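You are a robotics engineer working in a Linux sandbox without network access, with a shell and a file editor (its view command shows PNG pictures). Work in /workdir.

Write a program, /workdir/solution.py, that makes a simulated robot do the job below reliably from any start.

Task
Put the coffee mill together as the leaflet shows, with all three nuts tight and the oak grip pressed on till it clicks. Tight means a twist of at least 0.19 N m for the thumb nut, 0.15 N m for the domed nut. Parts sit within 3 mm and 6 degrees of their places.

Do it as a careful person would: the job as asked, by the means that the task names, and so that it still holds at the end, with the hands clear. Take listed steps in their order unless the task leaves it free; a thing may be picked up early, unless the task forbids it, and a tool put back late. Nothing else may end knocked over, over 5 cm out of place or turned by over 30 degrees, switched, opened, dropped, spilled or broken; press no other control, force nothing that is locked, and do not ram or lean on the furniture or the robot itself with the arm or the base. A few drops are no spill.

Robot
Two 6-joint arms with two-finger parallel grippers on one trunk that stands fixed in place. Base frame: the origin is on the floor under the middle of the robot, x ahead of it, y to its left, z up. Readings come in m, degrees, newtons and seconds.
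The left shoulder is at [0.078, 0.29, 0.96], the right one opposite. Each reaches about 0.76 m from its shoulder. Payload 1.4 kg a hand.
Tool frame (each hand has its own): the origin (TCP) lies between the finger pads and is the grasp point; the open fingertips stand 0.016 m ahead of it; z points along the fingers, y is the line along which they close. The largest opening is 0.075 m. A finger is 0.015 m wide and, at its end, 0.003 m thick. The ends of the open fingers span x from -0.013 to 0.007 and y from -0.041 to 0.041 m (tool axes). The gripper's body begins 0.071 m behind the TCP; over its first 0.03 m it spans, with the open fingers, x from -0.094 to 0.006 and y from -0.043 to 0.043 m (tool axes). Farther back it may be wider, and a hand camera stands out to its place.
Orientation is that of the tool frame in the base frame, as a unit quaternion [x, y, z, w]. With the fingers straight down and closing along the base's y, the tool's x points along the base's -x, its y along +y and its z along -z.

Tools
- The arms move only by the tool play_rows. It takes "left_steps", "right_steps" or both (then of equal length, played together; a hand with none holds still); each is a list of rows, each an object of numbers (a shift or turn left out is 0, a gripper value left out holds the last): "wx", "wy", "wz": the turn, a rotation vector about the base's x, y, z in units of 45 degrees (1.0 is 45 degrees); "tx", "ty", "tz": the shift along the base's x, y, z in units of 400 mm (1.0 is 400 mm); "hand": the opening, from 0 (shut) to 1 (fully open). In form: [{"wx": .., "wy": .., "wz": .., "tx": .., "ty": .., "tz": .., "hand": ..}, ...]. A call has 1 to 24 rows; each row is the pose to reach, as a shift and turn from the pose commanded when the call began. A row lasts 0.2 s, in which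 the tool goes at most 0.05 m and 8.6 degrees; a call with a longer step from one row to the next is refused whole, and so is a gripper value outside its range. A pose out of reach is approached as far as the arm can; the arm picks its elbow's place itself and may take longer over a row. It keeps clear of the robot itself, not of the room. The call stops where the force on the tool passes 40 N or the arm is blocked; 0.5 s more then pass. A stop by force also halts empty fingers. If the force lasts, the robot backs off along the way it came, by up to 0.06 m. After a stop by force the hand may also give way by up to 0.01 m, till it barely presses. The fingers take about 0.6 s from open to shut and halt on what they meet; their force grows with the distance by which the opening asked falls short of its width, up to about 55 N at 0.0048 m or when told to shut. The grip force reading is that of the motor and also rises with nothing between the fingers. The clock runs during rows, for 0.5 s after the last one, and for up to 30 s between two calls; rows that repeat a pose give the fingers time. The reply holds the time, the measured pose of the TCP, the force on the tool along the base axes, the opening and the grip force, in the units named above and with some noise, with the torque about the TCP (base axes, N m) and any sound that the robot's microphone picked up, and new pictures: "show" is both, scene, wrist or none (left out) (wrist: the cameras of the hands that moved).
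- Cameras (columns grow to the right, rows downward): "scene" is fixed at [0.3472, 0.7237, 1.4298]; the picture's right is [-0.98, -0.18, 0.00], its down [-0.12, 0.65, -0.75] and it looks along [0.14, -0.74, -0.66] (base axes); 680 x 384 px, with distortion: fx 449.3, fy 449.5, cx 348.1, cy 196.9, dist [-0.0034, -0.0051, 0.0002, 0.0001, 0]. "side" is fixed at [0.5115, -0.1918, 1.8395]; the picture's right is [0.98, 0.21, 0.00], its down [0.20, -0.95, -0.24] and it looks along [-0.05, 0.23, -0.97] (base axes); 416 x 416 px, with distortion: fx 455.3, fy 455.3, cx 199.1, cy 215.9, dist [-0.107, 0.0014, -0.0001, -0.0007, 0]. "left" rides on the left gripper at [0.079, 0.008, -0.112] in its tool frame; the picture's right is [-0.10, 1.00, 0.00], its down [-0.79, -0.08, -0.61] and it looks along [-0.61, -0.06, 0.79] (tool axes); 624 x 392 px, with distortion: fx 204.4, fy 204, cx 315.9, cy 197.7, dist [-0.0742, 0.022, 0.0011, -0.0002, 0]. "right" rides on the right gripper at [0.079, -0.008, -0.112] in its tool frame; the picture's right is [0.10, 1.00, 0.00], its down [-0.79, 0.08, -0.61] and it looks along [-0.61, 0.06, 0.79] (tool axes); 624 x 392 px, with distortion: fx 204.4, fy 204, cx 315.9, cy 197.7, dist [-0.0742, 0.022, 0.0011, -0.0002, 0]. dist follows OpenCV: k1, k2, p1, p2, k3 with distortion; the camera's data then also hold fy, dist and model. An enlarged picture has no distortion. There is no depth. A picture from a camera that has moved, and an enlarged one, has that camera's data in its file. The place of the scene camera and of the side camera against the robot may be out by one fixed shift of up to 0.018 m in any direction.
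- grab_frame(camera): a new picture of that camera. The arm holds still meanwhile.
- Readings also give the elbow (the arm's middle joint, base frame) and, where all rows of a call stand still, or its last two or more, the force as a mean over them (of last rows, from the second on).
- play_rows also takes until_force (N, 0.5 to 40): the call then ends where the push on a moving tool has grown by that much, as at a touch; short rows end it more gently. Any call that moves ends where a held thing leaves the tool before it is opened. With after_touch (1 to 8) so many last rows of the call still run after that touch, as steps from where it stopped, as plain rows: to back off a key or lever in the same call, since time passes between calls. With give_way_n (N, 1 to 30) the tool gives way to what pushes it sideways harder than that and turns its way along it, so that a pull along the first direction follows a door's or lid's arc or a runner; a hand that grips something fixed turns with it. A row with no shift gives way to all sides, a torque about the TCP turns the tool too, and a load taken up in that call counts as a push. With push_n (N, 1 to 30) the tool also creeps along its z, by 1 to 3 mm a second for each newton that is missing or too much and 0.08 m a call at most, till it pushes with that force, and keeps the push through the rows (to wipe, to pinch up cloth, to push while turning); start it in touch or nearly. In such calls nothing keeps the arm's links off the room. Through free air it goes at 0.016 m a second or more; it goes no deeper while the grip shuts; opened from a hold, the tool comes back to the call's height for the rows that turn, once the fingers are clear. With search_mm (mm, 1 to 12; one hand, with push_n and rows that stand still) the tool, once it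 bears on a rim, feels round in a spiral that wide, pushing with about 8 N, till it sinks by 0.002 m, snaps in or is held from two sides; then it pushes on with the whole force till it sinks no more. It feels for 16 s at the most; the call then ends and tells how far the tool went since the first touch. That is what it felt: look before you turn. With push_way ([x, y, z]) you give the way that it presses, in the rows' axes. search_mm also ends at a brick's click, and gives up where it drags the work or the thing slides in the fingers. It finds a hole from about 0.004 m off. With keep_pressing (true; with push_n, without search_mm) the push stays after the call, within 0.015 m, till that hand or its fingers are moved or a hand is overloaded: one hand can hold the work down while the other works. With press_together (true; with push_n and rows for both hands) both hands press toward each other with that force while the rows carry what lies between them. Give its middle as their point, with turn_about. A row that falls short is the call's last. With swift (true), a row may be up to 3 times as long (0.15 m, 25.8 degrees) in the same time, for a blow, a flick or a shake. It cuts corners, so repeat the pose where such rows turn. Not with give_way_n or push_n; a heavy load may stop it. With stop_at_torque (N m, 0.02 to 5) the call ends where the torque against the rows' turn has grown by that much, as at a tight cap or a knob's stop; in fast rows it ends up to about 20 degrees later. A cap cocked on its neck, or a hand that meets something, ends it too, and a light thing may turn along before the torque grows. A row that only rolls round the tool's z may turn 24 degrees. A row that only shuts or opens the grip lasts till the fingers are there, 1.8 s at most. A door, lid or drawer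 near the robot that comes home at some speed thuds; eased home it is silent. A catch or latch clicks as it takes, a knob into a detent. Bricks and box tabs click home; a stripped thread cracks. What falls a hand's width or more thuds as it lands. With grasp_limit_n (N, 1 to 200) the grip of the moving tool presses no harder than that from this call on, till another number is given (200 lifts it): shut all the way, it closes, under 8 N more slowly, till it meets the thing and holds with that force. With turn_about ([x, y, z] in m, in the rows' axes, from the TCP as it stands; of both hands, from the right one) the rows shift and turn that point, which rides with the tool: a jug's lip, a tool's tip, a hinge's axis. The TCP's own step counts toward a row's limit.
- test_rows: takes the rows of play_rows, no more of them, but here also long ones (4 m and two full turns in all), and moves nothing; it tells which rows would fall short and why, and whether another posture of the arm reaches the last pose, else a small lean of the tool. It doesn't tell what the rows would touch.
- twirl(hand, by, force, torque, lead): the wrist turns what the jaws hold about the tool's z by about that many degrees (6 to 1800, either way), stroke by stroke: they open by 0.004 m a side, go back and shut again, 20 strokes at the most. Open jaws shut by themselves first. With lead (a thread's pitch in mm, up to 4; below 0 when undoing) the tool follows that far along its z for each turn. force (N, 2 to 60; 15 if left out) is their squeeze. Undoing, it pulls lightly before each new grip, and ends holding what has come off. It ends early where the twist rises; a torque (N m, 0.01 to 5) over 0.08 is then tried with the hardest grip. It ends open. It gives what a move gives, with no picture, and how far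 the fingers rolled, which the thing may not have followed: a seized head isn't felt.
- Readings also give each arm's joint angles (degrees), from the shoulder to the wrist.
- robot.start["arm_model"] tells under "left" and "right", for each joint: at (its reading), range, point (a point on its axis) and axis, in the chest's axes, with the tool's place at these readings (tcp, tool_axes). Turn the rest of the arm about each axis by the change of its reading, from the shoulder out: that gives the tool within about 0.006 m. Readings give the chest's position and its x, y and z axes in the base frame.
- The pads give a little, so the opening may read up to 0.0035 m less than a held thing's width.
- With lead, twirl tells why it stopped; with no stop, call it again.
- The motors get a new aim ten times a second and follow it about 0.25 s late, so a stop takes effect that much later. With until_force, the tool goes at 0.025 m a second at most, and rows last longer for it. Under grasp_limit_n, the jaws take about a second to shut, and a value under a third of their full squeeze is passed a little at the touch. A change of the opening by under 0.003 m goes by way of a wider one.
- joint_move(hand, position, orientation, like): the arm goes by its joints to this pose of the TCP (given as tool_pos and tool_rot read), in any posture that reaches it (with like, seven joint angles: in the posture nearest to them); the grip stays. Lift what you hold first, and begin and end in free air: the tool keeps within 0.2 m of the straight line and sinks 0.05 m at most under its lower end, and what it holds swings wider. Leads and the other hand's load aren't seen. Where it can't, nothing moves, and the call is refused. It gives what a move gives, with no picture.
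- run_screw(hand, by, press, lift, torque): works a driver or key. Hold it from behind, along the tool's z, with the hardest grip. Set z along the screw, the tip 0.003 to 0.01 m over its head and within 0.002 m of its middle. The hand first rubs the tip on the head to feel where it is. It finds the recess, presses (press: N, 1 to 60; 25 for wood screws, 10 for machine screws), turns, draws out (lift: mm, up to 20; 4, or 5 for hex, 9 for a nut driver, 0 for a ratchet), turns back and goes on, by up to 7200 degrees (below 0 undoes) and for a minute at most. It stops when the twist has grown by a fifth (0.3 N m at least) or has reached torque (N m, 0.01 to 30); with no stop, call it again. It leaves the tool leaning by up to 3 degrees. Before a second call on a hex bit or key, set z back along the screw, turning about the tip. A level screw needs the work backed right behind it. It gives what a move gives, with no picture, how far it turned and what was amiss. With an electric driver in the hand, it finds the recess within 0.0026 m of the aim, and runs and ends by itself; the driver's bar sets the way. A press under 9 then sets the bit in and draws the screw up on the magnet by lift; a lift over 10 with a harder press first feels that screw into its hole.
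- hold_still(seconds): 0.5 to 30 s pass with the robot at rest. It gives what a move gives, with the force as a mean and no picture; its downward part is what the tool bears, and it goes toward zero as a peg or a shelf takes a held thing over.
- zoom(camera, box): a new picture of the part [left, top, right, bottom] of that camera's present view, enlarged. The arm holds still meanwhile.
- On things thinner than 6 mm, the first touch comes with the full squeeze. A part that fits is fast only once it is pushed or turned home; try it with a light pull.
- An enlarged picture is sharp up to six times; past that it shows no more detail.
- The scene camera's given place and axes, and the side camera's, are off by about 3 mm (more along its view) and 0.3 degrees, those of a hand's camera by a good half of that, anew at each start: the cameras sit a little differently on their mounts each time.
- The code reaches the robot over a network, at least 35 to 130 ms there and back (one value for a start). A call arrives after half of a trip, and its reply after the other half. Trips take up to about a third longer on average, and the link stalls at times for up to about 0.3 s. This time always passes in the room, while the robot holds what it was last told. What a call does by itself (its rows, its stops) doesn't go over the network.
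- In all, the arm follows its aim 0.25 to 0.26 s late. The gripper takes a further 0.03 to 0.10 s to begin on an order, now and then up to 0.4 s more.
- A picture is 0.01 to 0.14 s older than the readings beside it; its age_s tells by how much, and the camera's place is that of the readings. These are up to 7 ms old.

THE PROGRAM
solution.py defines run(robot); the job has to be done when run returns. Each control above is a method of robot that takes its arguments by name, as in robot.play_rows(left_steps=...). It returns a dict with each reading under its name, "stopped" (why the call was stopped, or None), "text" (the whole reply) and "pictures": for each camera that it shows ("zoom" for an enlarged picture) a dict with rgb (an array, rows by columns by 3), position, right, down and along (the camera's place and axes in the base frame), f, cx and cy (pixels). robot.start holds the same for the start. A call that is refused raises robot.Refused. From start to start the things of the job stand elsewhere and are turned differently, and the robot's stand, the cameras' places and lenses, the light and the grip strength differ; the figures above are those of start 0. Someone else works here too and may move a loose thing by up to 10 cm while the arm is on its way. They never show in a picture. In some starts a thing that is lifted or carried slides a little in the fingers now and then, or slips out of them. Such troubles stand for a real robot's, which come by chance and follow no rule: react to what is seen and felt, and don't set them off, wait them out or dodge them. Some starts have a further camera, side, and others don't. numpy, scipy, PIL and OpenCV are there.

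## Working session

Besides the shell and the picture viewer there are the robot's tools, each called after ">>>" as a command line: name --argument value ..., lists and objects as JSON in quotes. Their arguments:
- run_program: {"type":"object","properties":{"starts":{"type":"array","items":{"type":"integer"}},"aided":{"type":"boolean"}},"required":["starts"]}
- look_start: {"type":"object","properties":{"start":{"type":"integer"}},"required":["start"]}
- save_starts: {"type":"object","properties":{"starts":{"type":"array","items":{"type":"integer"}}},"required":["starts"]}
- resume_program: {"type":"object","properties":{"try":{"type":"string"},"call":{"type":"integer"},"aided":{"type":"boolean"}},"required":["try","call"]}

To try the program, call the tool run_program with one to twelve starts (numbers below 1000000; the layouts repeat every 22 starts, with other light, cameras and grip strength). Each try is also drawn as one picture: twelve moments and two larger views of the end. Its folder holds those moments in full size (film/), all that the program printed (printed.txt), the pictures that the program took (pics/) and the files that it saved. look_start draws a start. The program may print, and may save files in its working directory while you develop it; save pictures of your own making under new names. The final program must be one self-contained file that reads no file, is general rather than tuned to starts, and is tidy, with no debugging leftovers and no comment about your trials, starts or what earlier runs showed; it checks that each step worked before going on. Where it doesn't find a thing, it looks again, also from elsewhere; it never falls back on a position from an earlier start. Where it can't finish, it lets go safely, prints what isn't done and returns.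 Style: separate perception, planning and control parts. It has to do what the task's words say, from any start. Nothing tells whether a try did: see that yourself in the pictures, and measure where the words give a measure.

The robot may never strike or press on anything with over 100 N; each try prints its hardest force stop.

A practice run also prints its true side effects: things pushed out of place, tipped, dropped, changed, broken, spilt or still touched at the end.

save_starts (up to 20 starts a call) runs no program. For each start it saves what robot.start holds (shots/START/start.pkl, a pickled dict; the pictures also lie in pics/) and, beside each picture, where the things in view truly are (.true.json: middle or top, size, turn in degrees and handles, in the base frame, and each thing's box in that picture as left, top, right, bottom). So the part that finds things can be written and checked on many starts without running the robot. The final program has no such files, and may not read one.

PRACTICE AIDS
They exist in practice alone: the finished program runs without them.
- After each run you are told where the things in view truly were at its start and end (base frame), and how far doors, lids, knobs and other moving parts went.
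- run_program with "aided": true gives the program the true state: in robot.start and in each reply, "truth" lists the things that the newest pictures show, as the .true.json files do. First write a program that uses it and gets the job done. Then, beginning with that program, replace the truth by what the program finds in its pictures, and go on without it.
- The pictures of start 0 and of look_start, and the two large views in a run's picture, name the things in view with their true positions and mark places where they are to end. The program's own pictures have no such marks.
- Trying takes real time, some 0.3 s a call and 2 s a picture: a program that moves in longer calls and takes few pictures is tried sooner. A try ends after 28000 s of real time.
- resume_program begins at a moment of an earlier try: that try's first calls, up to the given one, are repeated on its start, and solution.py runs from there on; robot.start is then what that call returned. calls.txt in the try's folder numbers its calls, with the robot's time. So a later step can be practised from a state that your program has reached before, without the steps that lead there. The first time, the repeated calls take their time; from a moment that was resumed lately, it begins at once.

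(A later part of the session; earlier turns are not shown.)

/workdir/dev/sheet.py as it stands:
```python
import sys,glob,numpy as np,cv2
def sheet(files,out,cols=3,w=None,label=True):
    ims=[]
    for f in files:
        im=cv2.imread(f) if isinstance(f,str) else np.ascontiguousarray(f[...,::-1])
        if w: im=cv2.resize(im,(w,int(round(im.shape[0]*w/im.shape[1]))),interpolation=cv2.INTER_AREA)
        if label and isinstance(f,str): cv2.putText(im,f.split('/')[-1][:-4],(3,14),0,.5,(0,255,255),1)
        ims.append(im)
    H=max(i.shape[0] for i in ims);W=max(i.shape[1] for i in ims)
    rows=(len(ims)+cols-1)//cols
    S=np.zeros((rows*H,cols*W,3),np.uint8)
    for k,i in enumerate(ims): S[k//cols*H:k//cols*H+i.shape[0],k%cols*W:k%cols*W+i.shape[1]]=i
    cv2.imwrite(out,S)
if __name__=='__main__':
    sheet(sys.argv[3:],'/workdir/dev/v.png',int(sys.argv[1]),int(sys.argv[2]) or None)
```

>>> run_program --starts '[23,26,27,29,31,32,33,34]'

```text
start 23: the program ran to its end; ended at 447 s after 344 calls; force stops 0; side effects: none; picture: runs/036_start23/film.png
truly, at the start (base frame, m): mill box middle [0.545, 0.177, 0.816], turned 95.0 degrees; grounds drawer middle [0.364, 0.328, 0.763], turned -96.0 degrees; ring burr middle [0.625, 0.383, 0.75], turned 53.0 degrees; burr spindle middle [0.557, -0.035, 0.82], turned -90.0 degrees; copper hopper middle [0.545, 0.494, 0.76], turned 82.0 degrees; iron bridge middle [0.437, -0.099, 0.748], turned 164.0 degrees; coil spring middle [0.387, 0.067, 0.748], turned 21.0 degrees; grind wheel middle [0.454, 0.034, 0.746], turned 109.0 degrees; nylon collar middle [0.616, -0.133, 0.745], turned -7.0 degrees; iron crank middle [0.317, -0.038, 0.757], turned -77.0 degrees; long brass spacer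 middle [0.444, -0.031, 0.761], turned -116.0 degrees; long brass spacer middle [0.418, -0.171, 0.761], turned -166.0 degrees; domed nut middle [0.414, 0.122, 0.751], turned -86.0 degrees; oak grip middle [0.486, 0.314, 0.758], turned -7.0 degrees; thumb nut middle [0.655, 0.011, 0.746], turned 113.0 degrees; thumb nut middle [0.497, -0.16, 0.746], turned 103.0 degrees
truly, at the end (base frame, m): mill box middle [0.294, 0.138, 0.816], turned 92.0 degrees; grounds drawer middle [0.318, 0.139, 0.777], turned 91.0 degrees; ring burr middle [0.625, 0.383, 0.75], turned 53.0 degrees; burr spindle middle [0.557, -0.035, 0.82], turned -90.0 degrees; copper hopper middle [0.545, 0.494, 0.76], turned 82.0 degrees; iron bridge middle [0.437, -0.099, 0.748], turned 164.0 degrees; coil spring middle [0.368, -0.024, 0.748], turned 21.0 degrees; grind wheel middle [0.454, 0.034, 0.746], turned 109.0 degrees; nylon collar middle [0.616, -0.133, 0.745], turned -7.0 degrees; iron crank middle [0.317, -0.038, 0.757], turned -77.0 degrees; long brass spacer middle [0.444, -0.031, 0.761], turned -116.0 degrees; long brass spacer middle [0.418, -0.171, 0.761], turned -166.0 degrees; domed nut middle [0.407, 0.419, 0.751], turned 5.0 degrees; oak grip middle [0.486, 0.314, 0.758], turned -7.0 degrees; thumb nut middle [0.655, 0.011, 0.746], turned 113.0 degrees; thumb nut middle [0.497, -0.16, 0.746], turned 103.0 degrees

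start 26: the program ran to its end; ended at 1273 s after 910 calls; force stops 0; side effects: mill spring is still touched; picture: runs/036_start26/film.png
truly, at the start (base frame, m): mill box middle [0.451, 0.144, 0.816], turned -89.0 degrees; grounds drawer middle [0.352, 0.293, 0.763], turned -87.0 degrees; ring burr middle [0.587, 0.241, 0.75], turned 130.0 degrees; burr spindle middle [0.584, 0.059, 0.82], turned -94.0 degrees; copper hopper middle [0.52, 0.394, 0.76], turned 71.0 degrees; iron bridge middle [0.5, -0.168, 0.748], turned -150.0 degrees; coil spring middle [0.337, -0.068, 0.748], turned -129.0 degrees; grind wheel middle [0.349, 0.017, 0.746], turned 73.0 degrees; nylon collar middle [0.289, -0.09, 0.745], turned -78.0 degrees; iron crank middle [0.51, -0.051, 0.757], turned -106.0 degrees; long brass spacer middle [0.443, 0.024, 0.761], turned 150.0 degrees; long brass spacer middle [0.644, 0.099, 0.761], turned 75.0 degrees; domed nut middle [0.43, -0.065, 0.751], turned -6.0 degrees; oak grip middle [0.628, 0.343, 0.758], turned 112.0 degrees; thumb nut middle [0.763, 0.058, 0.746], turned 154.0 degrees; thumb nut middle [0.658, -0.04, 0.746], turned 150.0 degrees
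truly, at the end (base frame, m): mill box middle [0.41, 0.147, 0.816], turned -90.0 degrees; grounds drawer middle [0.391, 0.147, 0.777], turned -90.0 degrees; ring burr middle [0.411, 0.146, 0.828], turned 90.0 degrees; burr spindle middle [0.412, 0.147, 0.874], turned -90.0 degrees; copper hopper middle [0.411, 0.146, 0.848], turned 10.0 degrees; iron bridge middle [0.412, 0.146, 0.878], turned -90.0 degrees; coil spring middle [0.408, 0.144, 0.971], turned -88.0 degrees; grind wheel middle [0.349, 0.017, 0.746], turned 73.0 degrees; nylon collar middle [0.289, -0.09, 0.745], turned -78.0 degrees; iron crank middle [0.51, -0.051, 0.757], turned -106.0 degrees; long brass spacer middle [0.412, 0.2, 0.849], turned 165.0 degrees; long brass spacer middle [0.412, 0.093, 0.849], turned 104.0 degrees; domed nut middle [0.43, -0.065, 0.751], turned -6.0 degrees; oak grip middle [0.628, 0.343, 0.758], turned 112.0 degrees; thumb nut middle [0.412, 0.201, 0.888], turned 137.0 degrees; thumb nut middle [0.412, 0.093, 0.888], turned 80.0 degrees

start 27: the program ran to its end; ended at 400 s after 248 calls; force stops 0; side effects: none; picture: runs/036_start27/film.png
truly, at the start (base frame, m): mill box middle [0.479, 0.268, 0.816], turned 136.0 degrees; grounds drawer middle [0.235, 0.313, 0.763], turned -50.0 degrees; ring burr middle [0.201, 0.135, 0.75], turned -157.0 degrees; burr spindle middle [0.592, 0.158, 0.82], turned -53.0 degrees; copper hopper middle [0.284, 0.488, 0.76], turned -44.0 degrees; iron bridge middle [0.714, -0.045, 0.748], turned 77.0 degrees; coil spring middle [0.463, 0.121, 0.748], turned 150.0 degrees; grind wheel middle [0.32, 0.223, 0.746], turned 99.0 degrees; nylon collar middle [0.745, 0.235, 0.745], turned 51.0 degrees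; iron crank middle [0.388, 0.411, 0.757], turned 60.0 degrees; long brass spacer middle [0.706, 0.185, 0.761], turned -137.0 degrees; long brass spacer middle [0.388, 0.004, 0.761], turned 52.0 degrees; domed nut middle [0.526, 0.005, 0.751], turned 176.0 degrees; oak grip middle [0.406, 0.178, 0.758], turned 125.0 degrees; thumb nut middle [0.445, -0.076, 0.746], turned -22.0 degrees; thumb nut middle [0.489, -0.047, 0.746], turned 162.0 degrees
truly, at the end (base frame, m): mill box middle [0.479, 0.268, 0.816], turned 136.0 degrees; grounds drawer middle [0.235, 0.313, 0.763], turned -50.0 degrees; ring burr middle [0.201, 0.135, 0.75], turned -157.0 degrees; burr spindle middle [0.592, 0.158, 0.82], turned -53.0 degrees; copper hopper middle [0.284, 0.488, 0.76], turned -44.0 degrees; iron bridge middle [0.702, -0.048, 0.748], turned 64.0 degrees; coil spring middle [0.443, 0.029, 0.748], turned -166.0 degrees; grind wheel middle [0.322, 0.406, 0.746], turned 129.0 degrees; nylon collar middle [0.745, 0.235, 0.745], turned 51.0 degrees; iron crank middle [0.388, 0.411, 0.757], turned 60.0 degrees; long brass spacer middle [0.706, 0.185, 0.761], turned -137.0 degrees; long brass spacer middle [0.388, 0.004, 0.761], turned 52.0 degrees; domed nut middle [0.526, 0.005, 0.751], turned 176.0 degrees; oak grip middle [0.371, 0.328, 0.758], turned -85.0 degrees; thumb nut middle [0.445, -0.076, 0.746], turned -22.0 degrees; thumb nut middle [0.489, -0.047, 0.746], turned 162.0 degrees

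start 29: the program ran to its end; ended at 1685 s after 1150 calls; force stops 0; side effects: none; picture: runs/036_start29/film.png
truly, at the start (base frame, m): mill box middle [0.505, -0.212, 0.816], turned -89.0 degrees; grounds drawer middle [0.323, 0.012, 0.763], turned -88.0 degrees; ring burr middle [0.526, -0.043, 0.75], turned -173.0 degrees; burr spindle middle [0.511, -0.35, 0.82], turned -90.0 degrees; copper hopper middle [0.602, 0.11, 0.76], turned -5.0 degrees; iron bridge middle [0.394, -0.382, 0.748], turned -87.0 degrees; coil spring middle [0.243, -0.361, 0.748], turned -124.0 degrees; grind wheel middle [0.323, -0.397, 0.746], turned 138.0 degrees; nylon collar middle [0.311, -0.325, 0.745], turned 101.0 degrees; iron crank middle [0.351, -0.188, 0.757], turned 133.0 degrees; long brass spacer middle [0.231, -0.278, 0.761], turned -74.0 degrees; long brass spacer middle [0.243, -0.456, 0.761], turned -163.0 degrees; domed nut middle [0.516, -0.52, 0.751], turned -163.0 degrees; oak grip middle [0.626, -0.061, 0.758], turned 0.0 degrees; thumb nut middle [0.343, -0.459, 0.746], turned -121.0 degrees; thumb nut middle [0.588, -0.368, 0.746], turned -140.0 degrees
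truly, at the end (base frame, m): mill box middle [0.417, -0.178, 0.816], turned -90.0 degrees; grounds drawer middle [0.397, -0.178, 0.777], turned -89.0 degrees; ring burr middle [0.419, -0.178, 0.828], turned -90.0 degrees; burr spindle middle [0.418, -0.178, 0.874], turned -11.0 degrees; copper hopper middle [0.419, -0.179, 0.848], turned -79.0 degrees; iron bridge middle [0.418, -0.177, 0.878], turned -90.0 degrees; coil spring middle [0.418, -0.178, 0.894], turned -8.0 degrees; grind wheel middle [0.418, -0.178, 0.908], turned 167.0 degrees; nylon collar middle [0.418, -0.178, 0.919], turned -174.0 degrees; iron crank middle [0.416, -0.22, 0.942], turned -93.0 degrees; long brass spacer middle [0.419, -0.231, 0.849], turned -73.0 degrees; long brass spacer middle [0.418, -0.124, 0.849], turned -43.0 degrees; domed nut middle [0.418, -0.178, 0.947], turned -134.0 degrees; oak grip middle [0.626, -0.061, 0.758], turned 0.0 degrees; thumb nut middle [0.418, -0.124, 0.888], turned -77.0 degrees; thumb nut middle [0.419, -0.232, 0.888], turned -136.0 degrees

start 31: the program ran to its end; ended at 1292 s after 1254 calls; force stops 0; side effects: none; picture: runs/036_start31/film.png
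truly, at the start (base frame, m): mill box middle [0.51, 0.056, 0.816], turned -86.0 degrees; grounds drawer middle [0.362, 0.229, 0.763], turned -107.0 degrees; ring burr middle [0.644, 0.082, 0.75], turned -155.0 degrees; burr spindle middle [0.592, -0.086, 0.82], turned -77.0 degrees; copper hopper middle [0.56, 0.36, 0.76], turned 144.0 degrees; iron bridge middle [0.325, -0.132, 0.748], turned 48.0 degrees; coil spring middle [0.651, 0.155, 0.748], turned 25.0 degrees; grind wheel middle [0.507, -0.073, 0.746], turned 174.0 degrees; nylon collar middle [0.426, -0.179, 0.745], turned -126.0 degrees; iron crank middle [0.359, 0.11, 0.757], turned 29.0 degrees; long brass spacer middle [0.503, -0.09, 0.773], turned -85.0 degrees; long brass spacer middle [0.412, -0.13, 0.761], turned 169.0 degrees; domed nut middle [0.522, -0.199, 0.751], turned 80.0 degrees; oak grip middle [0.391, 0.04, 0.758], turned 90.0 degrees; thumb nut middle [0.493, 0.195, 0.746], turned -146.0 degrees; thumb nut middle [0.32, 0.033, 0.746], turned -54.0 degrees
truly, at the end (base frame, m): mill box middle [0.396, 0.124, 0.816], turned -146.0 degrees; grounds drawer middle [0.385, 0.14, 0.777], turned -146.0 degrees; ring burr middle [0.644, 0.082, 0.75], turned -155.0 degrees; burr spindle middle [0.592, -0.086, 0.82], turned -77.0 degrees; copper hopper middle [0.56, 0.36, 0.76], turned 144.0 degrees; iron bridge middle [0.325, -0.132, 0.748], turned 48.0 degrees; coil spring middle [0.651, 0.155, 0.748], turned 25.0 degrees; grind wheel middle [0.507, -0.073, 0.746], turned 174.0 degrees; nylon collar middle [0.426, -0.179, 0.745], turned -126.0 degrees; iron crank middle [0.306, -0.045, 0.757], turned -90.0 degrees; long brass spacer middle [0.387, -0.045, 0.761], turned -40.0 degrees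; long brass spacer middle [0.355, -0.028, 0.761], turned -173.0 degrees; domed nut middle [0.522, -0.199, 0.751], turned 80.0 degrees; oak grip middle [0.42, 0.321, 0.758], turned 180.0 degrees; thumb nut middle [0.493, 0.195, 0.746], turned -146.0 degrees; thumb nut middle [0.32, 0.033, 0.746], turned -54.0 degrees

start 32: the program ran to its end; ended at 956 s after 1013 calls; force stops 0; side effects: none; picture: runs/036_start32/film.png
truly, at the start (base frame, m): mill box middle [0.497, 0.045, 0.816], turned -98.0 degrees; grounds drawer middle [0.362, 0.264, 0.763], turned -83.0 degrees; ring burr middle [0.545, 0.354, 0.75], turned -95.0 degrees; burr spindle middle [0.572, -0.089, 0.82], turned -92.0 degrees; copper hopper middle [0.528, 0.207, 0.76], turned -56.0 degrees; iron bridge middle [0.404, -0.137, 0.748], turned -87.0 degrees; coil spring middle [0.343, -0.003, 0.748], turned 59.0 degrees; grind wheel middle [0.65, -0.157, 0.746], turned 130.0 degrees; nylon collar middle [0.68, -0.252, 0.745], turned -174.0 degrees; iron crank middle [0.35, 0.091, 0.757], turned 136.0 degrees; long brass spacer middle [0.67, -0.201, 0.747], turned 27.0 degrees; long brass spacer middle [0.313, -0.253, 0.761], turned 152.0 degrees; domed nut middle [0.356, -0.152, 0.751], turned 159.0 degrees; oak grip middle [0.656, 0.089, 0.758], turned -33.0 degrees; thumb nut middle [0.325, -0.065, 0.746], turned 102.0 degrees; thumb nut middle [0.654, -0.06, 0.746], turned -53.0 degrees
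truly, at the end (base frame, m): mill box middle [0.355, 0.156, 0.816], turned -143.0 degrees; grounds drawer middle [0.343, 0.17, 0.777], turned -143.0 degrees; ring burr middle [0.545, 0.354, 0.75], turned -95.0 degrees; burr spindle middle [0.572, -0.089, 0.82], turned -92.0 degrees; copper hopper middle [0.528, 0.207, 0.76], turned -56.0 degrees; iron bridge middle [0.404, -0.137, 0.748], turned -87.0 degrees; coil spring middle [0.343, -0.003, 0.748], turned 59.0 degrees; grind wheel middle [0.65, -0.157, 0.746], turned 130.0 degrees; nylon collar middle [0.68, -0.252, 0.745], turned -174.0 degrees; iron crank middle [0.448, 0.308, 0.757], turned 180.0 degrees; long brass spacer middle [0.606, -0.249, 0.747], turned 22.0 degrees; long brass spacer middle [0.313, -0.253, 0.761], turned 152.0 degrees; domed nut middle [0.356, -0.152, 0.751], turned 159.0 degrees; oak grip middle [0.656, 0.089, 0.758], turned -33.0 degrees; thumb nut middle [0.325, -0.065, 0.746], turned 102.0 degrees; thumb nut middle [0.654, -0.06, 0.746], turned -53.0 degrees

start 33: the program ran to its end; ended at 1366 s after 1222 calls; force stops 0; side effects: none; picture: runs/036_start33/film.png
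truly, at the start (base frame, m): mill box middle [0.525, 0.034, 0.816], turned 177.0 degrees; grounds drawer middle [0.485, 0.304, 0.763], turned -86.0 degrees; ring burr middle [0.514, 0.171, 0.75], turned -155.0 degrees; burr spindle middle [0.549, -0.096, 0.82], turned -88.0 degrees; copper hopper middle [0.636, 0.257, 0.76], turned 168.0 degrees; iron bridge middle [0.453, -0.142, 0.748], turned 67.0 degrees; coil spring middle [0.631, -0.02, 0.748], turned 0.0 degrees; grind wheel middle [0.638, -0.103, 0.746], turned -88.0 degrees; nylon collar middle [0.337, -0.162, 0.745], turned 34.0 degrees; iron crank middle [0.376, 0.092, 0.757], turned 103.0 degrees; long brass spacer middle [0.548, -0.275, 0.761], turned 155.0 degrees; long brass spacer middle [0.38, -0.272, 0.761], turned -134.0 degrees; domed nut middle [0.377, -0.092, 0.751], turned 102.0 degrees; oak grip middle [0.383, -0.002, 0.758], turned 50.0 degrees; thumb nut middle [0.331, 0.003, 0.746], turned 133.0 degrees; thumb nut middle [0.33, -0.097, 0.746], turned 58.0 degrees
truly, at the end (base frame, m): mill box middle [0.337, 0.061, 0.816], turned 177.0 degrees; grounds drawer middle [0.339, 0.08, 0.777], turned 177.0 degrees; ring burr middle [0.338, 0.058, 0.828], turned 177.0 degrees; burr spindle middle [0.338, 0.059, 0.874], turned -94.0 degrees; copper hopper middle [0.636, 0.257, 0.76], turned 168.0 degrees; iron bridge middle [0.453, -0.142, 0.748], turned 67.0 degrees; coil spring middle [0.631, -0.02, 0.748], turned 0.0 degrees; grind wheel middle [0.638, -0.103, 0.746], turned -88.0 degrees; nylon collar middle [0.337, -0.162, 0.745], turned 34.0 degrees; iron crank middle [0.368, 0.498, 0.757], turned -150.0 degrees; long brass spacer middle [0.544, -0.234, 0.76], turned 153.0 degrees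; long brass spacer middle [0.391, 0.056, 0.849], turned -109.0 degrees; domed nut middle [0.377, -0.092, 0.751], turned 102.0 degrees; oak grip middle [0.4, 0.418, 0.758], turned 140.0 degrees; thumb nut middle [0.448, 0.192, 0.746], turned 165.0 degrees; thumb nut middle [0.418, -0.075, 0.746], turned 87.0 degrees

start 34: the program ran to its end; ended at 357 s after 234 calls; force stops 0; side effects: none; picture: runs/036_start34/film.png
truly, at the start (base frame, m): mill box middle [0.457, 0.166, 0.816], turned 137.0 degrees; grounds drawer middle [0.256, 0.111, 0.763], turned -44.0 degrees; ring burr middle [0.567, 0.264, 0.75], turned 36.0 degrees; burr spindle middle [0.607, 0.056, 0.82], turned -45.0 degrees; copper hopper middle [0.231, 0.295, 0.76], turned -159.0 degrees; iron bridge middle [0.578, -0.049, 0.748], turned -71.0 degrees; coil spring middle [0.39, 0.025, 0.748], turned 18.0 degrees; grind wheel middle [0.534, -0.235, 0.746], turned 39.0 degrees; nylon collar middle [0.726, 0.111, 0.745], turned 20.0 degrees; iron crank middle [0.349, -0.006, 0.757], turned 122.0 degrees; long brass spacer middle [0.653, 0.177, 0.761], turned -108.0 degrees; long brass spacer middle [0.751, 0.054, 0.761], turned -161.0 degrees; domed nut middle [0.564, 0.108, 0.751], turned 56.0 degrees; oak grip middle [0.426, 0.387, 0.758], turned 96.0 degrees; thumb nut middle [0.449, 0.016, 0.746], turned -155.0 degrees; thumb nut middle [0.525, -0.108, 0.746], turned -162.0 degrees
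truly, at the end (base frame, m): mill box middle [0.457, 0.166, 0.816], turned 137.0 degrees; grounds drawer middle [0.256, 0.111, 0.763], turned -44.0 degrees; ring burr middle [0.382, 0.451, 0.75], turned 60.0 degrees; burr spindle middle [0.607, 0.056, 0.82], turned -45.0 degrees; copper hopper middle [0.231, 0.295, 0.76], turned -159.0 degrees; iron bridge middle [0.578, -0.049, 0.748], turned -71.0 degrees; coil spring middle [0.39, 0.025, 0.748], turned 18.0 degrees; grind wheel middle [0.534, -0.235, 0.746], turned 39.0 degrees; nylon collar middle [0.685, 0.123, 0.745], turned 24.0 degrees; iron crank middle [0.349, -0.006, 0.757], turned 122.0 degrees; long brass spacer middle [0.653, 0.177, 0.761], turned -107.0 degrees; long brass spacer middle [0.751, 0.053, 0.761], turned -160.0 degrees; domed nut middle [0.564, 0.108, 0.751], turned 56.0 degrees; oak grip middle [0.426, 0.387, 0.758], turned 96.0 degrees; thumb nut middle [0.449, 0.016, 0.746], turned -155.0 degrees; thumb nut middle [0.525, -0.108, 0.746], turned -162.0 degrees
```

```bash
cd /workdir/runs; for n in 23 26 27 29 31 32 33 34; do echo "=== $n"; grep -E "TROUBLE|SEARCH|SHIFT|SLIP|FOUND|work place|WALL|Error|SLID" 036_start$n/log.txt | sed 's/ 0.74\]/]/g' | cut -c1-190 | head -32; grep CHECKPOINT 036_start$n/log.txt | tail -1; done
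```

```text
=== 23
84 FOUND 17 min merit 0.63 BAD []
84 work place 4.30 left [0.32 0.15] 95.05 from [0.54 0.18] 95.05
84 SHIFT domed nut 0.10 left  [0.41 0.12] [0.4  0.42] lean 0.26 tilt 0.00
101 TROUBLE the domed nut is not where it was 
117 SEARCH ['domed nut'] [0.4  0.42 0.75] 4 [('domed nut', array([0.4 , 0.42, 0.75]), np.float64(0.7), 1)]
117 work place 3.80 left [0.32 0.15] 95.05 from [0.54 0.18] 95.05
117 SHIFT spring 1.63 left  [0.38 0.06] [ 0.37 -0.03 ] lean 0.26 tilt 0.00
161 SEARCH ['domed nut'] [0.62 0.18] 4 []
193 TROUBLE the drawer does not enter the box 
224 TROUBLE the box is not where it was 
241 SEARCH ['box'] [0.32 0.15] 4 []
263 SEARCH ['box'] [0.32 0.15] 9 []
266 TROUBLE the drawer has moved 
278 TROUBLE the box is not where it was 
304 SEARCH ['box'] [0.32 0.15] 4 [('box', array([0.29, 0.14, 0.82]), np.float64(0.57), 0)]
344 TROUBLE the drawer is not home 
344 CHECKPOINT 344 done 2 cpu 144 wall 961
=== 26
84 FOUND 17 min merit 0.53 BAD []
84 work place 3.38 left [0.42 0.15] -89.60 from [0.45 0.15] -89.60
84 SHIFT thumb nut 7.91 left rake [0.76 0.06] [0.76 0.08] lean 62.00 tilt 0.00
95 SHIFT thumb nut 8.24 left rake [0.76 0.06] [0.75 0.14] lean 58.00 tilt 0.00
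104 TROUBLE the thumb nut is not where it was 
120 SEARCH ['thumb nut'] [0.75 0.13 0.75] 4 [('thumb nut', array([0.76, 0.09,]), np.float64(0.83), 0)]
120 work place 3.38 left [0.42 0.15] -89.60 from [0.45 0.15] -89.60
120 SHIFT thumb nut 7.42 left rake [0.76 0.09] [0.71 0.14] lean 54.00 tilt 0.00
227 SLID [ 1.19  3.25 -3.23 -0.29 -0.01  0.61]
606 TROUBLE the box is not where it was 
629 SEARCH ['box'] [0.41 0.15] 4 [('box', array([0.41, 0.15, 0.82]), np.float64(0.46), 0)]
651 SEARCH ['box'] [0.41 0.15] 9 [('box', array([0.41, 0.15, 0.82]), np.float64(0.48), 0)]
656 TROUBLE the thumb nut is not where it was 
673 SEARCH ['thumb nut'] [0.38 0.06 0.75] 4 [('thumb nut', array([0.39, 0.05, 0.75]), np.float64(0.62), 1)]
816 SLID [ 2.06 -0.96 -4.96  0.36 -0.32  0.04]
816 TROUBLE the spring has slid in the fingers 
839 SLID [ 2.76 -0.89 -3.05 -0.16 -0.96 -0.01]
839 TROUBLE the spring has slid in the fingers 
862 SLID [ 6.99 -0.9  -4.68  0.13  0.95 -0.02]
862 TROUBLE the spring has slid in the fingers 
887 SLID [ 0.79 -0.92 -5.15  0.63  0.13  0.1 ]
887 TROUBLE the spring has slid in the fingers 
910 SLID [ 1.38 -1.15 -4.88  1.22 -2.28 -0.19]
910 TROUBLE the spring has slid in the fingers 
910 CHECKPOINT 910 done 11 cpu 172 wall 2106
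=== 27
84 FOUND 17 min merit 0.59 BAD []
84 work place 5.59 left [0.32 0.12] 90.92 from [0.48 0.26] 135.92
84 SHIFT grind wheel 0.07 left  [0.32 0.22] [0.32 0.4 ] lean 0.26 tilt 0.00
99 SHIFT oak grip 0.21 left  [0.4  0.17] [0.37 0.32] lean 10.00 tilt 0.00
115 SHIFT spring 1.66 left  [0.46 0.12] [0.45 0.02] lean 0.26 tilt 0.00
132 TROUBLE the spring is not where it was 
149 SEARCH ['spring'] [0.45 0.02 0.75] 4 [('spring', array([0.44, 0.03, 0.75]), np.float64(0.68), 1)]
149 work place 4.09 left [0.32 0.12] 90.92 from [0.48 0.26] 135.92
149 SHIFT bridge 3.68 right rake [ 0.71 -0.05 ] [ 0.64 -0.07 ] lean 46.00 tilt 0.00
161 TROUBLE the bridge is not where it was 
179 SEARCH ['bridge'] [ 0.64 -0.08  0.75] 4 [('bridge', array([ 0.71, -0.05,  0.75]), np.float64(0.63), 0)]
179 work place 4.09 left [0.32 0.12] 90.92 from [0.48 0.26] 135.92
179 SHIFT bridge 3.65 right rake [ 0.71 -0.05 ] [ 0.64 -0.07 ] lean 46.00 tilt 0.00
191 TROUBLE the bridge is not where it was 
209 SEARCH ['bridge'] [ 0.64 -0.08  0.75] 4 [('bridge', array([ 0.71, -0.05,  0.75]), np.float64(0.63), 0)]
209 work place 4.09 left [0.32 0.12] 90.92 from [0.48 0.26] 135.92
209 SHIFT bridge 3.59 right rake [ 0.71 -0.05 ] [ 0.63 -0.07 ] lean 46.00 tilt 0.00
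218 TROUBLE the bridge is not where it was 
236 SEARCH ['bridge'] [ 0.63 -0.08  0.75] 4 [('bridge', array([ 0.71, -0.05,  0.75]), np.float64(0.65), 0)]
236 work place 4.09 left [0.32 0.12] 90.92 from [0.48 0.26] 135.92
236 SHIFT bridge 3.51 right rake [ 0.71 -0.05 ] [ 0.63 -0.07 ] lean 42.00 tilt 0.00
248 TROUBLE the bridge is not where it was 
248 CHECKPOINT 248 done 1 cpu 179 wall 862
=== 29
84 FOUND 17 min merit 0.56 BAD []
84 work place 4.19 right [ 0.42 -0.18 ] -88.89 from [ 0.51 -0.21 ] -88.89
84 SHIFT crank 0.64 right  [ 0.38 -0.22 ] [ 0.49 -0.01 ] lean 10.00 tilt 0.00
126 SEARCH ['domed nut'] [ 0.59 -0.21 ] 4 []
155 TROUBLE the drawer is not home 
256 SLID [-6.45 -0.58 -1.93  0.14  0.86  0.22]
637 SLID [ 0.5  -0.77 -4.25  0.17 -4.36 -0.22]
637 TROUBLE the spring has slid in the fingers 
660 SLID [ 3.11 -0.79 -2.51 -0.79 -3.52  0.14]
660 TROUBLE the spring has slid in the fingers 
678   SLIPPED: t989 short [  60.7 -100.6   -0.     0.7   -2.2  -18.7] F [ 0.  0. -1.] open 0.0 stopped in row 11 (right hand): the held thing left the tool; the commanded pose is now the mea
678 TROUBLE the spring is not where it was 
696 SEARCH ['spring'] [ 0.36 -0.08  0.97] 4 [('spring', array([ 0.3 , -0.03,  0.75]), np.float64(0.76), 2)]
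824 SLID [ 2.26 -0.55 -4.53 -1.12  0.41 -0.3 ]
824 TROUBLE the domed nut has slid in the fingers 
1150 WALL
1133 CHECKPOINT 1133 done 16 cpu 192 wall 2951
=== 31
84 FOUND 16 min merit 0.51 BAD [('spring', None, array([0.65, 0.15, 0.75]))]
84 work place 5.72 left [0.4  0.12] -145.64 from [0.51 0.06] -85.64
84 SHIFT drawer 0.96 left  [0.32 0.24] [0.36 0.51] lean 0.26 tilt 0.00
93   SLIPPED: t112 short [ 2.3 -0.4  3.7 -0.2  0.3 -0.1] F [-0.  0.  0.] open 0.0  
93 TROUBLE the drawer is not where it was 
111 SEARCH ['drawer'] [0.36 0.23 0.79] 4 [('drawer', array([0.36, 0.23, 0.76]), np.float64(0.36), 0)]
133 SEARCH ['drawer'] [0.36 0.23 0.79] 9 [('drawer', array([0.36, 0.23, 0.76]), np.float64(0.36), 1)]
179 SEARCH ['drawer'] [0.36 0.23 0.79] 20 [('drawer', array([0.36, 0.23, 0.76]), np.float64(0.39), 1)]
261 SEARCH ['drawer'] [0.36 0.23 0.79] 40 [('drawer', array([0.36, 0.23, 0.76]), np.float64(0.39), 1)]
261 work place 5.72 left [0.4  0.12] -145.64 from [0.51 0.06] -85.64
261 SHIFT drawer 0.96 left  [0.32 0.24] [0.36 0.51] lean 0.26 tilt 0.00
279 SHIFT crank 0.44 right  [0.32 0.09] [ 0.3  -0.09 ] lean 10.00 tilt 0.00
282 TROUBLE the crank is not where it was 
300 SEARCH ['crank'] [0.36 0.11 0.76] 4 [('crank', array([0.37, 0.17, 0.76]), np.float64(0.6), 2)]
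300 work place 5.03 left [0.4  0.12] -145.64 from [0.51 0.06] -85.64
300 SHIFT crank 0.59 left  [0.33 0.15] [ 0.3  -0.   ] lean 0.26 tilt 0.00
318 SHIFT oak grip 0.13 left  [0.39 0.04] [0.42 0.32] lean 0.26 tilt 0.00
334 SHIFT spacer 1.67 right  [ 0.41 -0.13 ] [ 0.35 -0.03 ] lean 0.26 tilt 0.00
352 SHIFT spacer 1.86 right  [ 0.5  -0.09  0.75] [ 0.38 -0.04 ] lean 0.26 tilt 0.00
398 SEARCH ['spring', 'grind wheel', 'domed nut'] [0.59 0.06] 4 [('spring', array([0.65, 0.16, 0.75]), np.float64(0.67), 1), ('grind wheel', array([ 0.5 , -0.07,  0.75]), np.float64(0.58), 1
428 TROUBLE the drawer is not where it was 
444 SEARCH ['drawer'] [0.38 0.14 0.78] 4 []
465 SEARCH ['drawer'] [0.38 0.14 0.78] 9 []
509 SEARCH ['drawer'] [0.38 0.14 0.78] 20 []
590 SEARCH ['drawer'] [0.38 0.14 0.78] 40 []
606 SEARCH ['drawer'] [0.39 0.12] 4 []
628 SEARCH ['drawer'] [0.39 0.12] 9 []
674 SEARCH ['drawer'] [0.39 0.12] 20 []
756 SEARCH ['drawer'] [0.39 0.12] 40 []
756 TROUBLE the drawer is nowhere to be seen 
772 SEARCH ['drawer'] [0.39 0.12] 4 []
794 SEARCH ['drawer'] [0.39 0.12] 9 []
1254 CHECKPOINT 1254 done 2 cpu 247 wall 2159
=== 32
84 FOUND 17 min merit 0.60 BAD []
84 work place 4.87 left [0.36 0.15] -142.41 from [0.5  0.04] -97.41
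84 SHIFT drawer 1.02 left  [0.32 0.26] [0.38 0.51] lean 0.26 tilt 0.00
101 SHIFT crank 0.47 left  [0.38 0.06] [0.49 0.31] lean 20.00 tilt 0.00
116 SHIFT spacer 3.56 right rake [ 0.66 -0.18  0.75] [ 0.6  -0.23  0.75] lean 34.00 tilt 90.00
157 SEARCH ['grind wheel', 'domed nut', 'spacer'] [0.58 0.04] 4 []
187 TROUBLE the drawer is not where it was 
203 SEARCH ['drawer'] [0.34 0.17 0.78] 4 []
224 SEARCH ['drawer'] [0.34 0.17 0.78] 9 []
268 SEARCH ['drawer'] [0.34 0.17 0.78] 20 []
349 SEARCH ['drawer'] [0.34 0.17 0.78] 40 []
367 SEARCH ['drawer'] [0.35 0.15] 4 []
387 SEARCH ['drawer'] [0.35 0.15] 9 []
433 SEARCH ['drawer'] [0.35 0.15] 20 []
515 SEARCH ['drawer'] [0.35 0.15] 40 []
515 TROUBLE the drawer is nowhere to be seen 
533 SEARCH ['drawer'] [0.35 0.15] 4 []
553 SEARCH ['drawer'] [0.35 0.15] 9 []
599 SEARCH ['drawer'] [0.35 0.15] 20 []
681 SEARCH ['drawer'] [0.35 0.15] 40 []
681 TROUBLE the drawer is nowhere to be seen 
699 SEARCH ['drawer'] [0.35 0.15] 4 []
719 SEARCH ['drawer'] [0.35 0.15] 9 []
765 SEARCH ['drawer'] [0.35 0.15] 20 []
847 SEARCH ['drawer'] [0.35 0.15] 40 []
847 TROUBLE the drawer is nowhere to be seen 
865 SEARCH ['drawer'] [0.35 0.15] 4 []
885 SEARCH ['drawer'] [0.35 0.15] 9 []
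931 SEARCH ['drawer'] [0.35 0.15] 20 []
1013 SEARCH ['drawer'] [0.35 0.15] 40 []
1013 TROUBLE the drawer is nowhere to be seen 
1013 CHECKPOINT 1013 done 2 cpu 198 wall 1736
=== 33
84 FOUND 17 min merit 0.53 BAD [('spring', array([ 0.34, -0.16,  0.75]), array([ 0.63, -0.02,  0.75]))]
84 work place 4.57 right [0.34 0.06] 176.43 from [0.53 0.03] 176.43
84 SHIFT crank 0.24 left  [0.39 0.05] [0.41 0.52] lean 0.26 tilt 0.00
100 SHIFT oak grip 0.12 left  [0.38 0.  ] [0.4  0.42] lean 0.26 tilt 0.00
115 SHIFT thumb nut 0.07 left  [0.33 0.  ] [0.45 0.2 ] lean 0.26 tilt 0.00
132 SHIFT thumb nut 0.42 right  [ 0.33 -0.1  ] [ 0.42 -0.08 ] lean 20.00 tilt 0.00
149 SHIFT spring 3.08 right rake [ 0.34 -0.17  0.75] [ 0.31 -0.24  0.75] lean 30.00 tilt 90.00
153 TROUBLE the spring is not where it was 
171 SEARCH ['spring'] [ 0.34 -0.17  0.75] 4 [('spring', array([ 0.34, -0.16,  0.75]), np.float64(0.57), 90)]
171 work place 3.07 right [0.34 0.06] 176.43 from [0.53 0.03] 176.43
200 SEARCH ['spring'] [0.61 0.03] 4 [('spring', array([ 0.63, -0.02,  0.75]), np.float64(0.72), 1)]
306 SLID [ 1.6   0.27 -7.27 -0.29  0.73 -1.29]
335   SLIPPED: t455 short [-113.3  137.9   57.    -0.3   -0.2   12.5] F [ 1.  0. -0.] open 0.0 stopped in row 8 (right hand): the held thing left the tool; the commanded pose is now the meas
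335 TROUBLE the spacer is not where it was 
353 SEARCH ['spacer'] [ 0.5  -0.08  0.87] 4 [('spacer', array([ 0.54, -0.22,  0.76]), np.float64(0.51), 1)]
381 SHIFT spacer 2.70 right  [ 0.54 -0.22 ] [0.42 0.26] lean 54.00 tilt 0.00
384 TROUBLE the spacer is not where it was 
400 SEARCH ['spacer'] [ 0.54 -0.22  0.76] 4 []
422 SEARCH ['spacer'] [ 0.54 -0.22  0.76] 9 []
468 SEARCH ['spacer'] [ 0.54 -0.22  0.76] 20 []
550 SEARCH ['spacer'] [ 0.54 -0.22  0.76] 40 []
568 SEARCH ['spacer'] [0.34 0.06] 4 []
590 SEARCH ['spacer'] [0.34 0.06] 9 []
636 SEARCH ['spacer'] [0.34 0.06] 20 []
718 SEARCH ['spacer'] [0.34 0.06] 40 []
718 TROUBLE the spacer is nowhere to be seen 
736 SEARCH ['spacer'] [0.34 0.06] 4 []
758 SEARCH ['spacer'] [0.34 0.06] 9 []
804 SEARCH ['spacer'] [0.34 0.06] 20 []
886 SEARCH ['spacer'] [0.34 0.06] 40 []
886 TROUBLE the spacer is nowhere to be seen 
904 SEARCH ['spacer'] [0.34 0.06] 4 []
1222 CHECKPOINT 1222 done 6 cpu 316 wall 2241
=== 34
84 FOUND 17 min merit 0.66 BAD []
84 work place 4.58 left [0.4  0.24] 122.63 from [0.46 0.16] 137.63
84 SHIFT ring burr 1.80 left  [0.57 0.26] [0.38 0.45] lean 20.00 tilt 0.00
99 SHIFT collar 5.62 left rake [0.73 0.11] [0.68 0.12] lean 50.00 tilt 0.00
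110 SHIFT spacer 8.02 left rake [0.75 0.05] [0.76 0.13] lean 54.00 tilt 0.00
122 TROUBLE the spacer is not where it was 
139 SEARCH ['spacer'] [0.76 0.14 0.76] 4 [('spacer', array([0.75, 0.06, 0.76]), np.float64(0.94), 0)]
139 work place 4.08 left [0.4  0.24] 122.63 from [0.46 0.16] 137.63
139 SHIFT spacer 7.98 left rake [0.75 0.06] [0.76 0.14] lean 54.00 tilt 0.00
150 TROUBLE the spacer is not where it was 
167 SEARCH ['spacer'] [0.76 0.13 0.76] 4 [('spacer', array([0.75, 0.06, 0.76]), np.float64(0.91), 0)]
167 work place 4.08 left [0.4  0.24] 122.63 from [0.46 0.16] 137.63
167 SHIFT spacer 7.97 left rake [0.75 0.06] [0.76 0.14] lean 54.00 tilt 0.00
178 TROUBLE the spacer is not where it was 
195 SEARCH ['spacer'] [0.75 0.14 0.76] 4 [('spacer', array([0.75, 0.06, 0.76]), np.float64(0.93), 0)]
195 work place 4.08 left [0.4  0.24] 122.63 from [0.46 0.16] 137.63
195 SHIFT spacer 8.12 left rake [0.75 0.06] [0.76 0.14] lean 54.00 tilt 0.00
206 TROUBLE the spacer is not where it was 
223 SEARCH ['spacer'] [0.76 0.13 0.76] 4 [('spacer', array([0.75, 0.06, 0.76]), np.float64(0.91), 0)]
223 work place 4.08 left [0.4  0.24] 122.63 from [0.46 0.16] 137.63
223 SHIFT spacer 7.98 left rake [0.75 0.06] [0.76 0.14] lean 54.00 tilt 0.00
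234 TROUBLE the spacer is not where it was 
234 CHECKPOINT 234 done 1 cpu 181 wall 841
```

```bash
cd /workdir; cat dev/lg.sh dev/ts.py; awk '$1>=84 && $1<=345' runs/036_start23/log.txt | grep -v "travel:" | cut -c1-170 | head -150
```

```text
#!/bin/bash
# lg.sh run from [to]
awk -v a=$2 -v b=${3:-99999} '$1+0>=a && $1+0<=b' /workdir/runs/$1*/log.txt | grep -v "travel\|lift\|^ \|^$${4:+\|$4}" | sed 's/  */ /g; s/\[ /[/g; s/ \]/]/g; s/\. / /g; s/\.\]/]/g; s/-0 /0 /g' | cut -c1-130
"""sheet of trace pictures: ts.py run first last [cols width]"""
import sys,glob;sys.path.insert(0,'/workdir/dev')
from sheet import sheet
d=glob.glob(f'/workdir/runs/{sys.argv[1]}*')[0];fs=sorted(glob.glob(d+'/t/*.jpg'));num=lambda f:int(f.split('/')[-1][:4])
sel=sys.argv[2]
if ',' in sel: keep=set(map(int,sel.split(',')));fs=[f for f in fs if num(f) in keep]
else: a,b=map(int,sel.split('-'));fs=[f for f in fs if a<=num(f)<=b]
sheet(fs,'/workdir/dev/v.png',int(sys.argv[3]) if len(sys.argv)>3 else 3,int(sys.argv[4]) if len(sys.argv)>4 else 480,False)
84 level [9 3 3 6 7 4 6 4 6 8 7 0 0 7 7 6 8 5 5 6] [15  9  8 14 10 15 12 13 11] 1.66
84 FOUND 17 min merit 0.63 BAD []
84 CHECKPOINT 84 done 1 cpu 82 wall 422
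84 work place 4.30 left [0.32 0.15 0.74] 95.05 from [0.54 0.18 0.74] 95.05
84 SHIFT domed nut 0.10 left  [0.41 0.12 0.74] [0.4  0.42 0.74] lean 0.26 tilt 0.00
86   see domed nut q0.51 n76 d [-0.6  3.3  0.7 -0.2  0.2 -0.1]
86   colour 2.51
88   see domed nut q0.51 n72 d [ 0.3  0.6  0.   0.2  0.1 -0. ]
88   colour 2.20
89   off [-1.27 -0.43  0.02]
90   grip: t104 short [-0.4 -0.7 -0.4 -0.1 -0.1 -0.1] F [-2.  1.  2.] open 24.3  
91   lift: t106 short [0. 0. 0. 0. 0. 0.] F [ 0. -1. -1.] open 24.1  
92   see domed nut q0.55 n68 d [ 1.2 -1.6 -1.7 -2.3 -0.6  0. ]
93   see domed nut q0.61 n68 d [ 1.3 -1.6 -1.7 -2.2 -0.9  0.1]
95   see domed nut q0.53 n67 d [ 0.2 -0.  -0.3 -0.4  0.1  0. ]
96   see domed nut q0.60 n68 d [ 0.2  0.1 -0.3 -0.1  0.1  0. ]
98   down: t114 short [-0.9  0.1 -1.9  0.2  0.2 -0.1] F [-2. -1.  1.] open 24.1  
101   see domed nut q0.38 n77 d [-0.9 -2.4 -2.  -0.   0.3  0. ]
101   colour 2.07
101 TROUBLE the domed nut is not where it was 
101 CHECKPOINT 101 done 1 cpu 99 wall 526
117 SEARCH ['domed nut'] [0.4  0.42 0.75] 4 [('domed nut', array([0.4 , 0.42, 0.75]), np.float64(0.7), 1)]
117 work place 3.80 left [0.32 0.15 0.74] 95.05 from [0.54 0.18 0.74] 95.05
117 SHIFT spring 1.63 left  [0.38 0.06 0.74] [ 0.37 -0.03  0.74] lean 0.26 tilt 0.00
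119   see spring q0.76 n38 d [-0.6  1.6 -1.7  0.8 -0.9  1.1]
119   colour 1.66
121   see spring q0.72 n38 d [ 0.5 -0.  -0.5 -0.1  0.1  0. ]
121   colour 1.48
123   off [-0.08 -1.22  0.78]
124   grip: t151 short [-0.6  1.6  0.3  0.2  0.3  0.2] F [0. 1. 0.] open 17.3  
125   lift: t152 short [0. 0. 0. 0. 0. 0.] F [-1.  0. -1.] open 17.3  
126   see spring q0.59 n32 d [ 1.1  1.2 -0.6 -0.1 -1.9 -0. ]
128   see spring q0.73 n33 d [ 0.7 -0.8 -1.9 -2.9 -1.9 -0. ]
130   down: t158 short [ 1.6 -1.   0.5 -0.1 -0.3 -0. ] F [0. 0. 0.] open 17.3  
133   see spring q0.68 n37 d [-0.9  4.3  1.4 -0.3 -0.4 -0. ]
133   colour 2.04
135   see box q0.76 n599 d [-0.1  1.1  1.3 -0.  -0.1 -0.1]
137   see box q0.75 n596 d [-0.1  0.7 -0.7 -0.1  0.   0. ]
139   off [-0.04  0.47 -0.28]
140   grip: t173 short [ 0.  -0.5 -0.1 -0.4  0.  -0. ] F [ 1. -0. -0.] open 40.5  
142   dragged: t180 short [-19.2   1.   -2.7  -0.5   4.3  -1.3] F [ 5.  0. -1.] open 40.5  
145   see box q0.56 n577 d [ 2.6 -0.9 -2.5 -0.5  1.8  0.2]
145   box off goal [ 0.01  3.74 -2.72 -0.09  2.45 -0.41]
161 SEARCH ['domed nut'] [0.62 0.18 0.74] 4 []
161 CHECKPOINT 161 done 2 cpu 116 wall 634
161 MOVE drawer 0.96 left [0.32 0.33 0.74] lean 2.45
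163   see drawer q0.81 n342 d [-1.8 -0.3  0.3 -0.1  0.3  0.7]
163   colour 1.77
165   see drawer q0.81 n335 d [-0.7 -0.4 -0.1 -0.1 -0.1 -0.1]
165   colour 1.24
167   off [-0.06  1.47  0.43]
168   grip: t209 short [ 0.7  0.7 -0.2  0.1 -0.   0.1] F [1. 1. 2.] open 14.5  
169   lift: t211 short [0. 0. 0. 0. 0. 0.] F [ 1.  0. -1.] open 14.5  
170   see drawer q0.82 n283 d [ 1.5  1.  -0.4  0.1 -0.4  0.1]
173   see drawer q0.82 n289 d [-0.   0.1  0.1  0.  -0.1  0.1]
174   see box q0.78 n418 d [-2.9  1.6 -2.  -0.   2.2  0. ]
176   see box q0.83 n404 d [-0.5  1.3  0.3 -0.1  0.4  0.3]
176   miss [-0.54 -1.08 -1.11 -0.07  0.37  0.56]
177   miss [-0.17  0.38 -1.36 -0.13  0.43  0.2 ]
178   ledge [ -0.68 -68.66  12.34]: t224 short [ 1.   0.3 -1.   0.   0.  -0. ] F [1. 0. 1.] open 14.5  
179   entered [ -2.42 -63.13  12.87]: t226 short [-8.3  1.6 -4.8  0.2  1.7  0.4] F [ 3. -2.  0.] open 14.5  
180   see drawer q0.78 n271 d [-0.3 -0.  -0.1  0.1  0.2 -0.1]
182   see box q0.85 n376 d [-0.3  0.4  0.3  0.1  0.  -0. ]
182   miss [-0.93 -0.12  1.47 -0.02  0.58 -0.04]
183   ledge [  0.24 -68.78  13.52]: t230 short [ 1.4 -0.2 -1.3 -0.  -0.4 -0.1] F [-1.  1. -0.] open 14.5  
184   entered [ -2.41 -62.13  13.63]: t232 short [-7.1  2.  -4.2  0.5  1.1  0.4] F [ 2. -1.  1.] open 14.5  
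185   see drawer q0.81 n272 d [ 0.  0. -0. -0.  0.  0.]
187   see box q0.83 n394 d [-0.1 -0.3 -0.  -0.   0.   0.1]
187   miss [-2.17  1.77 -2.23  0.26  0.34 -0.1 ]
188   miss [ 2.37  0.06 -5.04 -0.17 -0.57 -0.07]
189   miss [-0.08  0.32  1.37 -0.06 -0.11 -0.02]
190   ledge [ -1.62 -70.51  12.84]: t238 short [-0.9  0.8 -1.9  0.3  0.2 -0.1] F [0. 0. 0.] open 14.5  
191   entered [ -2.34 -61.96  13.45]: t240 short [-7.4  2.1 -5.   0.3  1.5  0.6] F [ 2. -1.  0.] open 14.5  
192   see drawer q0.82 n271 d [ 0.1  0.1 -0.   0.  -0.1  0. ]
193 TROUBLE the drawer does not enter the box 
193 CHECKPOINT 193 done 2 cpu 122 wall 701
195   see drawer q0.82 n290 d [ 0.   0.3  0.1  0.3 -0.1  0.1]
197   down: t250 short [-0.8  1.2 -1.8 -0.   0.4  0.2] F [1. 1. 0.] open 14.5  
200   see drawer q0.78 n342 d [0.3 1.3 0.2 0.2 0.  0.2]
200   colour 1.48
200 MOVE drawer 1.15 left [0.48 0.26 0.74] lean 19.98
202   see drawer q0.80 n346 d [ 0.3  0.3  0.2  0.4 -0.2  0.2]
202   colour 1.99
204   see drawer q0.76 n335 d [-0.2  1.9 -0.6 -0.   0.1  0.2]
204   colour 2.00
207   off [ 2.09 -0.99  2.67]
208   grip: t264 short [-0.4  0.5 -0.6 -0.2  0.1  0.1] F [-1.  1.  2.] open 14.3  
209   lift: t265 short [0. 0. 0. 0. 0. 0.] F [-0.  0. -2.] open 14.3  
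210   see drawer q0.78 n306 d [ 0.5  1.5 -1.4  0.4  0.1 -0.1]
212   see drawer q0.82 n308 d [ 0.   0.   0.   0.  -0.  -0.1]
213   see box q0.84 n406 d [ 0.  -2.2 -0.9 -0.3 -0.1 -0.2]
215   see box q0.88 n408 d [-0.3  0.1  0.3  0.1 -0.  -0. ]
215   miss [-0.41 -1.35  0.08  0.06 -0.36  0.14]
216   miss [-1.12  1.55  0.37  0.65 -0.26 -0.18]
217   miss [ 2.13 -0.71  0.48  0.37 -0.77  0.18]
218   miss [ 0.4   0.4   1.02  0.4  -0.47 -0.08]
219   ledge [ -0.02 -67.87  12.7 ]: t278 short [ 1.2  0.2 -1.3 -0.1  0.   0.1] F [-0.  1.  1.] open 14.3  
220   entered [ -1.31 -60.11  13.52]: t279 short [-5.7  0.7 -5.3  0.2  1.6  0.3] F [1. 0. 2.] open 14.3  
221   in [  -4.32 -129.12   20.81]: t282 short [-22.9   1.2  -7.1   0.6   5.3  -0.1] F [ 4.  0. -0.] open 14.5  
224   see box q0.32 n564 d [-9.3 -0.3  4.3 -0.4 -0.1  0. ]
224 TROUBLE the box is not where it was 
224 CHECKPOINT 224 done 2 cpu 126 wall 759
241 SEARCH ['box'] [0.32 0.15 0.74] 4 []
263 SEARCH ['box'] [0.32 0.15 0.74] 9 []
263 MOVE drawer 1.23 left [0.44 0.16 0.76] lean 20.21
266   see drawer q0.46 n217 d [-12.4   3.6  -3.6   0.1   0.9   1.2]
266   colour 1.43
266 TROUBLE the drawer has moved 
266 CHECKPOINT 266 done 2 cpu 133 wall 829
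266 MOVE drawer 1.42 left [0.43 0.16 0.76] lean 19.79
268   see drawer q0.70 n200 d [-0.7 -1.1 -2.4  0.2 -0.2 -0.1]
268   colour 1.22
270   see drawer q0.64 n192 d [-0.   1.   0.4 -0.1  0.3 -0.4]
270   colour 2.07
272   off [ 1.36 -0.01  1.02]
273   grip: t351 short [ 1.2 -0.7 -0.6 -0.1 -0.4 -0.3] F [ 0. -1.  3.] open 15.0  
274   lift: t352 short [0. 0. 0. 0. 0. 0.] F [-1.  1. -6.] open 14.5  
275   see drawer q0.75 n148 d [ 0.8  0.1 -2.3  2.1 -0.5  0.2]
277   see drawer q0.83 n268 d [ 1.6 -3.1 -4.1 -4.6 -2.  -0.3]
278   see box q0.30 n462 d [ 2.7 -7.5  3.1 -0.7  0.2 -2.7]
278 TROUBLE the box is not where it was 
278 CHECKPOINT 278 done 2 cpu 136 wall 851
281   see drawer q0.82 n268 d [ 0.   0.  -0.2  0.  -0.1  0. ]
283   down: t368 short [-1.3 -0.4 -2.2  0.1 -0.1 -0. ] F [-1. -0. -1.] open 14.3  
286   see drawer q0.77 n315 d [ 0.5 -0.2  0.5 -0.2  0.3 -0.1]
286   colour 1.47
304 SEARCH ['box'] [0.32 0.15 0.74] 4 [('box', array([0.29, 0.14, 0.82]), np.float64(0.57), 0)]
304 MOVE drawer 0.95 left [0.44 0.23 0.74] lean 0.00
307   see drawer q0.79 n340 d [ 0.8 -1.  -1.   0.1  0.5  0. ]
307   colour 1.11
309   see drawer q0.82 n318 d [ 0.4  0.9  0.2 -0.1 -0.4 -0. ]
309   colour 1.23
312   off [ 0.88 -0.44  4.03]
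313   grip: t408 short [-1.1  0.2 -0.1  0.1  0.3 -0.1] F [0. 0. 2.] open 14.5  
314   lift: t410 short [0. 0. 0. 0. 0. 0.] F [ 0. -0. -1.] open 14.5  
315   see drawer q0.82 n301 d [-2.  -1.7  0.2  0.1  0.2 -0.1]
318   see drawer q0.79 n303 d [ 0.   0.1  0.5 -0.  -0.4  0.1]
319   see box q0.83 n417 d [-1.2  1.   0.6  0.   0.2 -0.3]
321   see box q0.84 n402 d [-0.2  0.3  0.5  0.1 -0.1  0.1]
321   miss [ 1.57 -1.24  2.   -0.06 -0.68 -0.13]
322   miss [-0.53 -0.71  2.86  0.53 -0.42  0.11]
323   ledge [  1.23 -70.43  12.27]: t422 short [-0.2 -0.7 -1.2 -0.1  0.1 -0.1] F [ 0. -1.  1.] open 14.5  
324   entered [ -0.06 -63.75  12.71]: t424 short [-8.2  0.9 -4.7 -0.1  1.7  0.2] F [ 2. -1. -0.] open 14.5  
325   see drawer q0.77 n294 d [ 0.2  0.1  0.4  0.  -0.3  0.1]
327   see box q0.83 n377 d [ 0.2  1.7  0.4 -0.   0.1  0.3]
327   miss [-0.98  0.98  1.47 -0.28  0.64  0.03]
328   miss [ 1.64 -0.33 -0.75 -0.55  0.07  0.02]
329   miss [-1.7   1.15  0.03 -0.32  0.7   0.04]
330   miss [-0.08  0.61 -0.73 -0.46  0.38  0.06]
331   ledge [ -1.27 -70.18  13.01]: t430 short [-0.7  0.7 -1.6 -0.  -0.   0. ] F [-0. -0. -1.] open 14.5  
```

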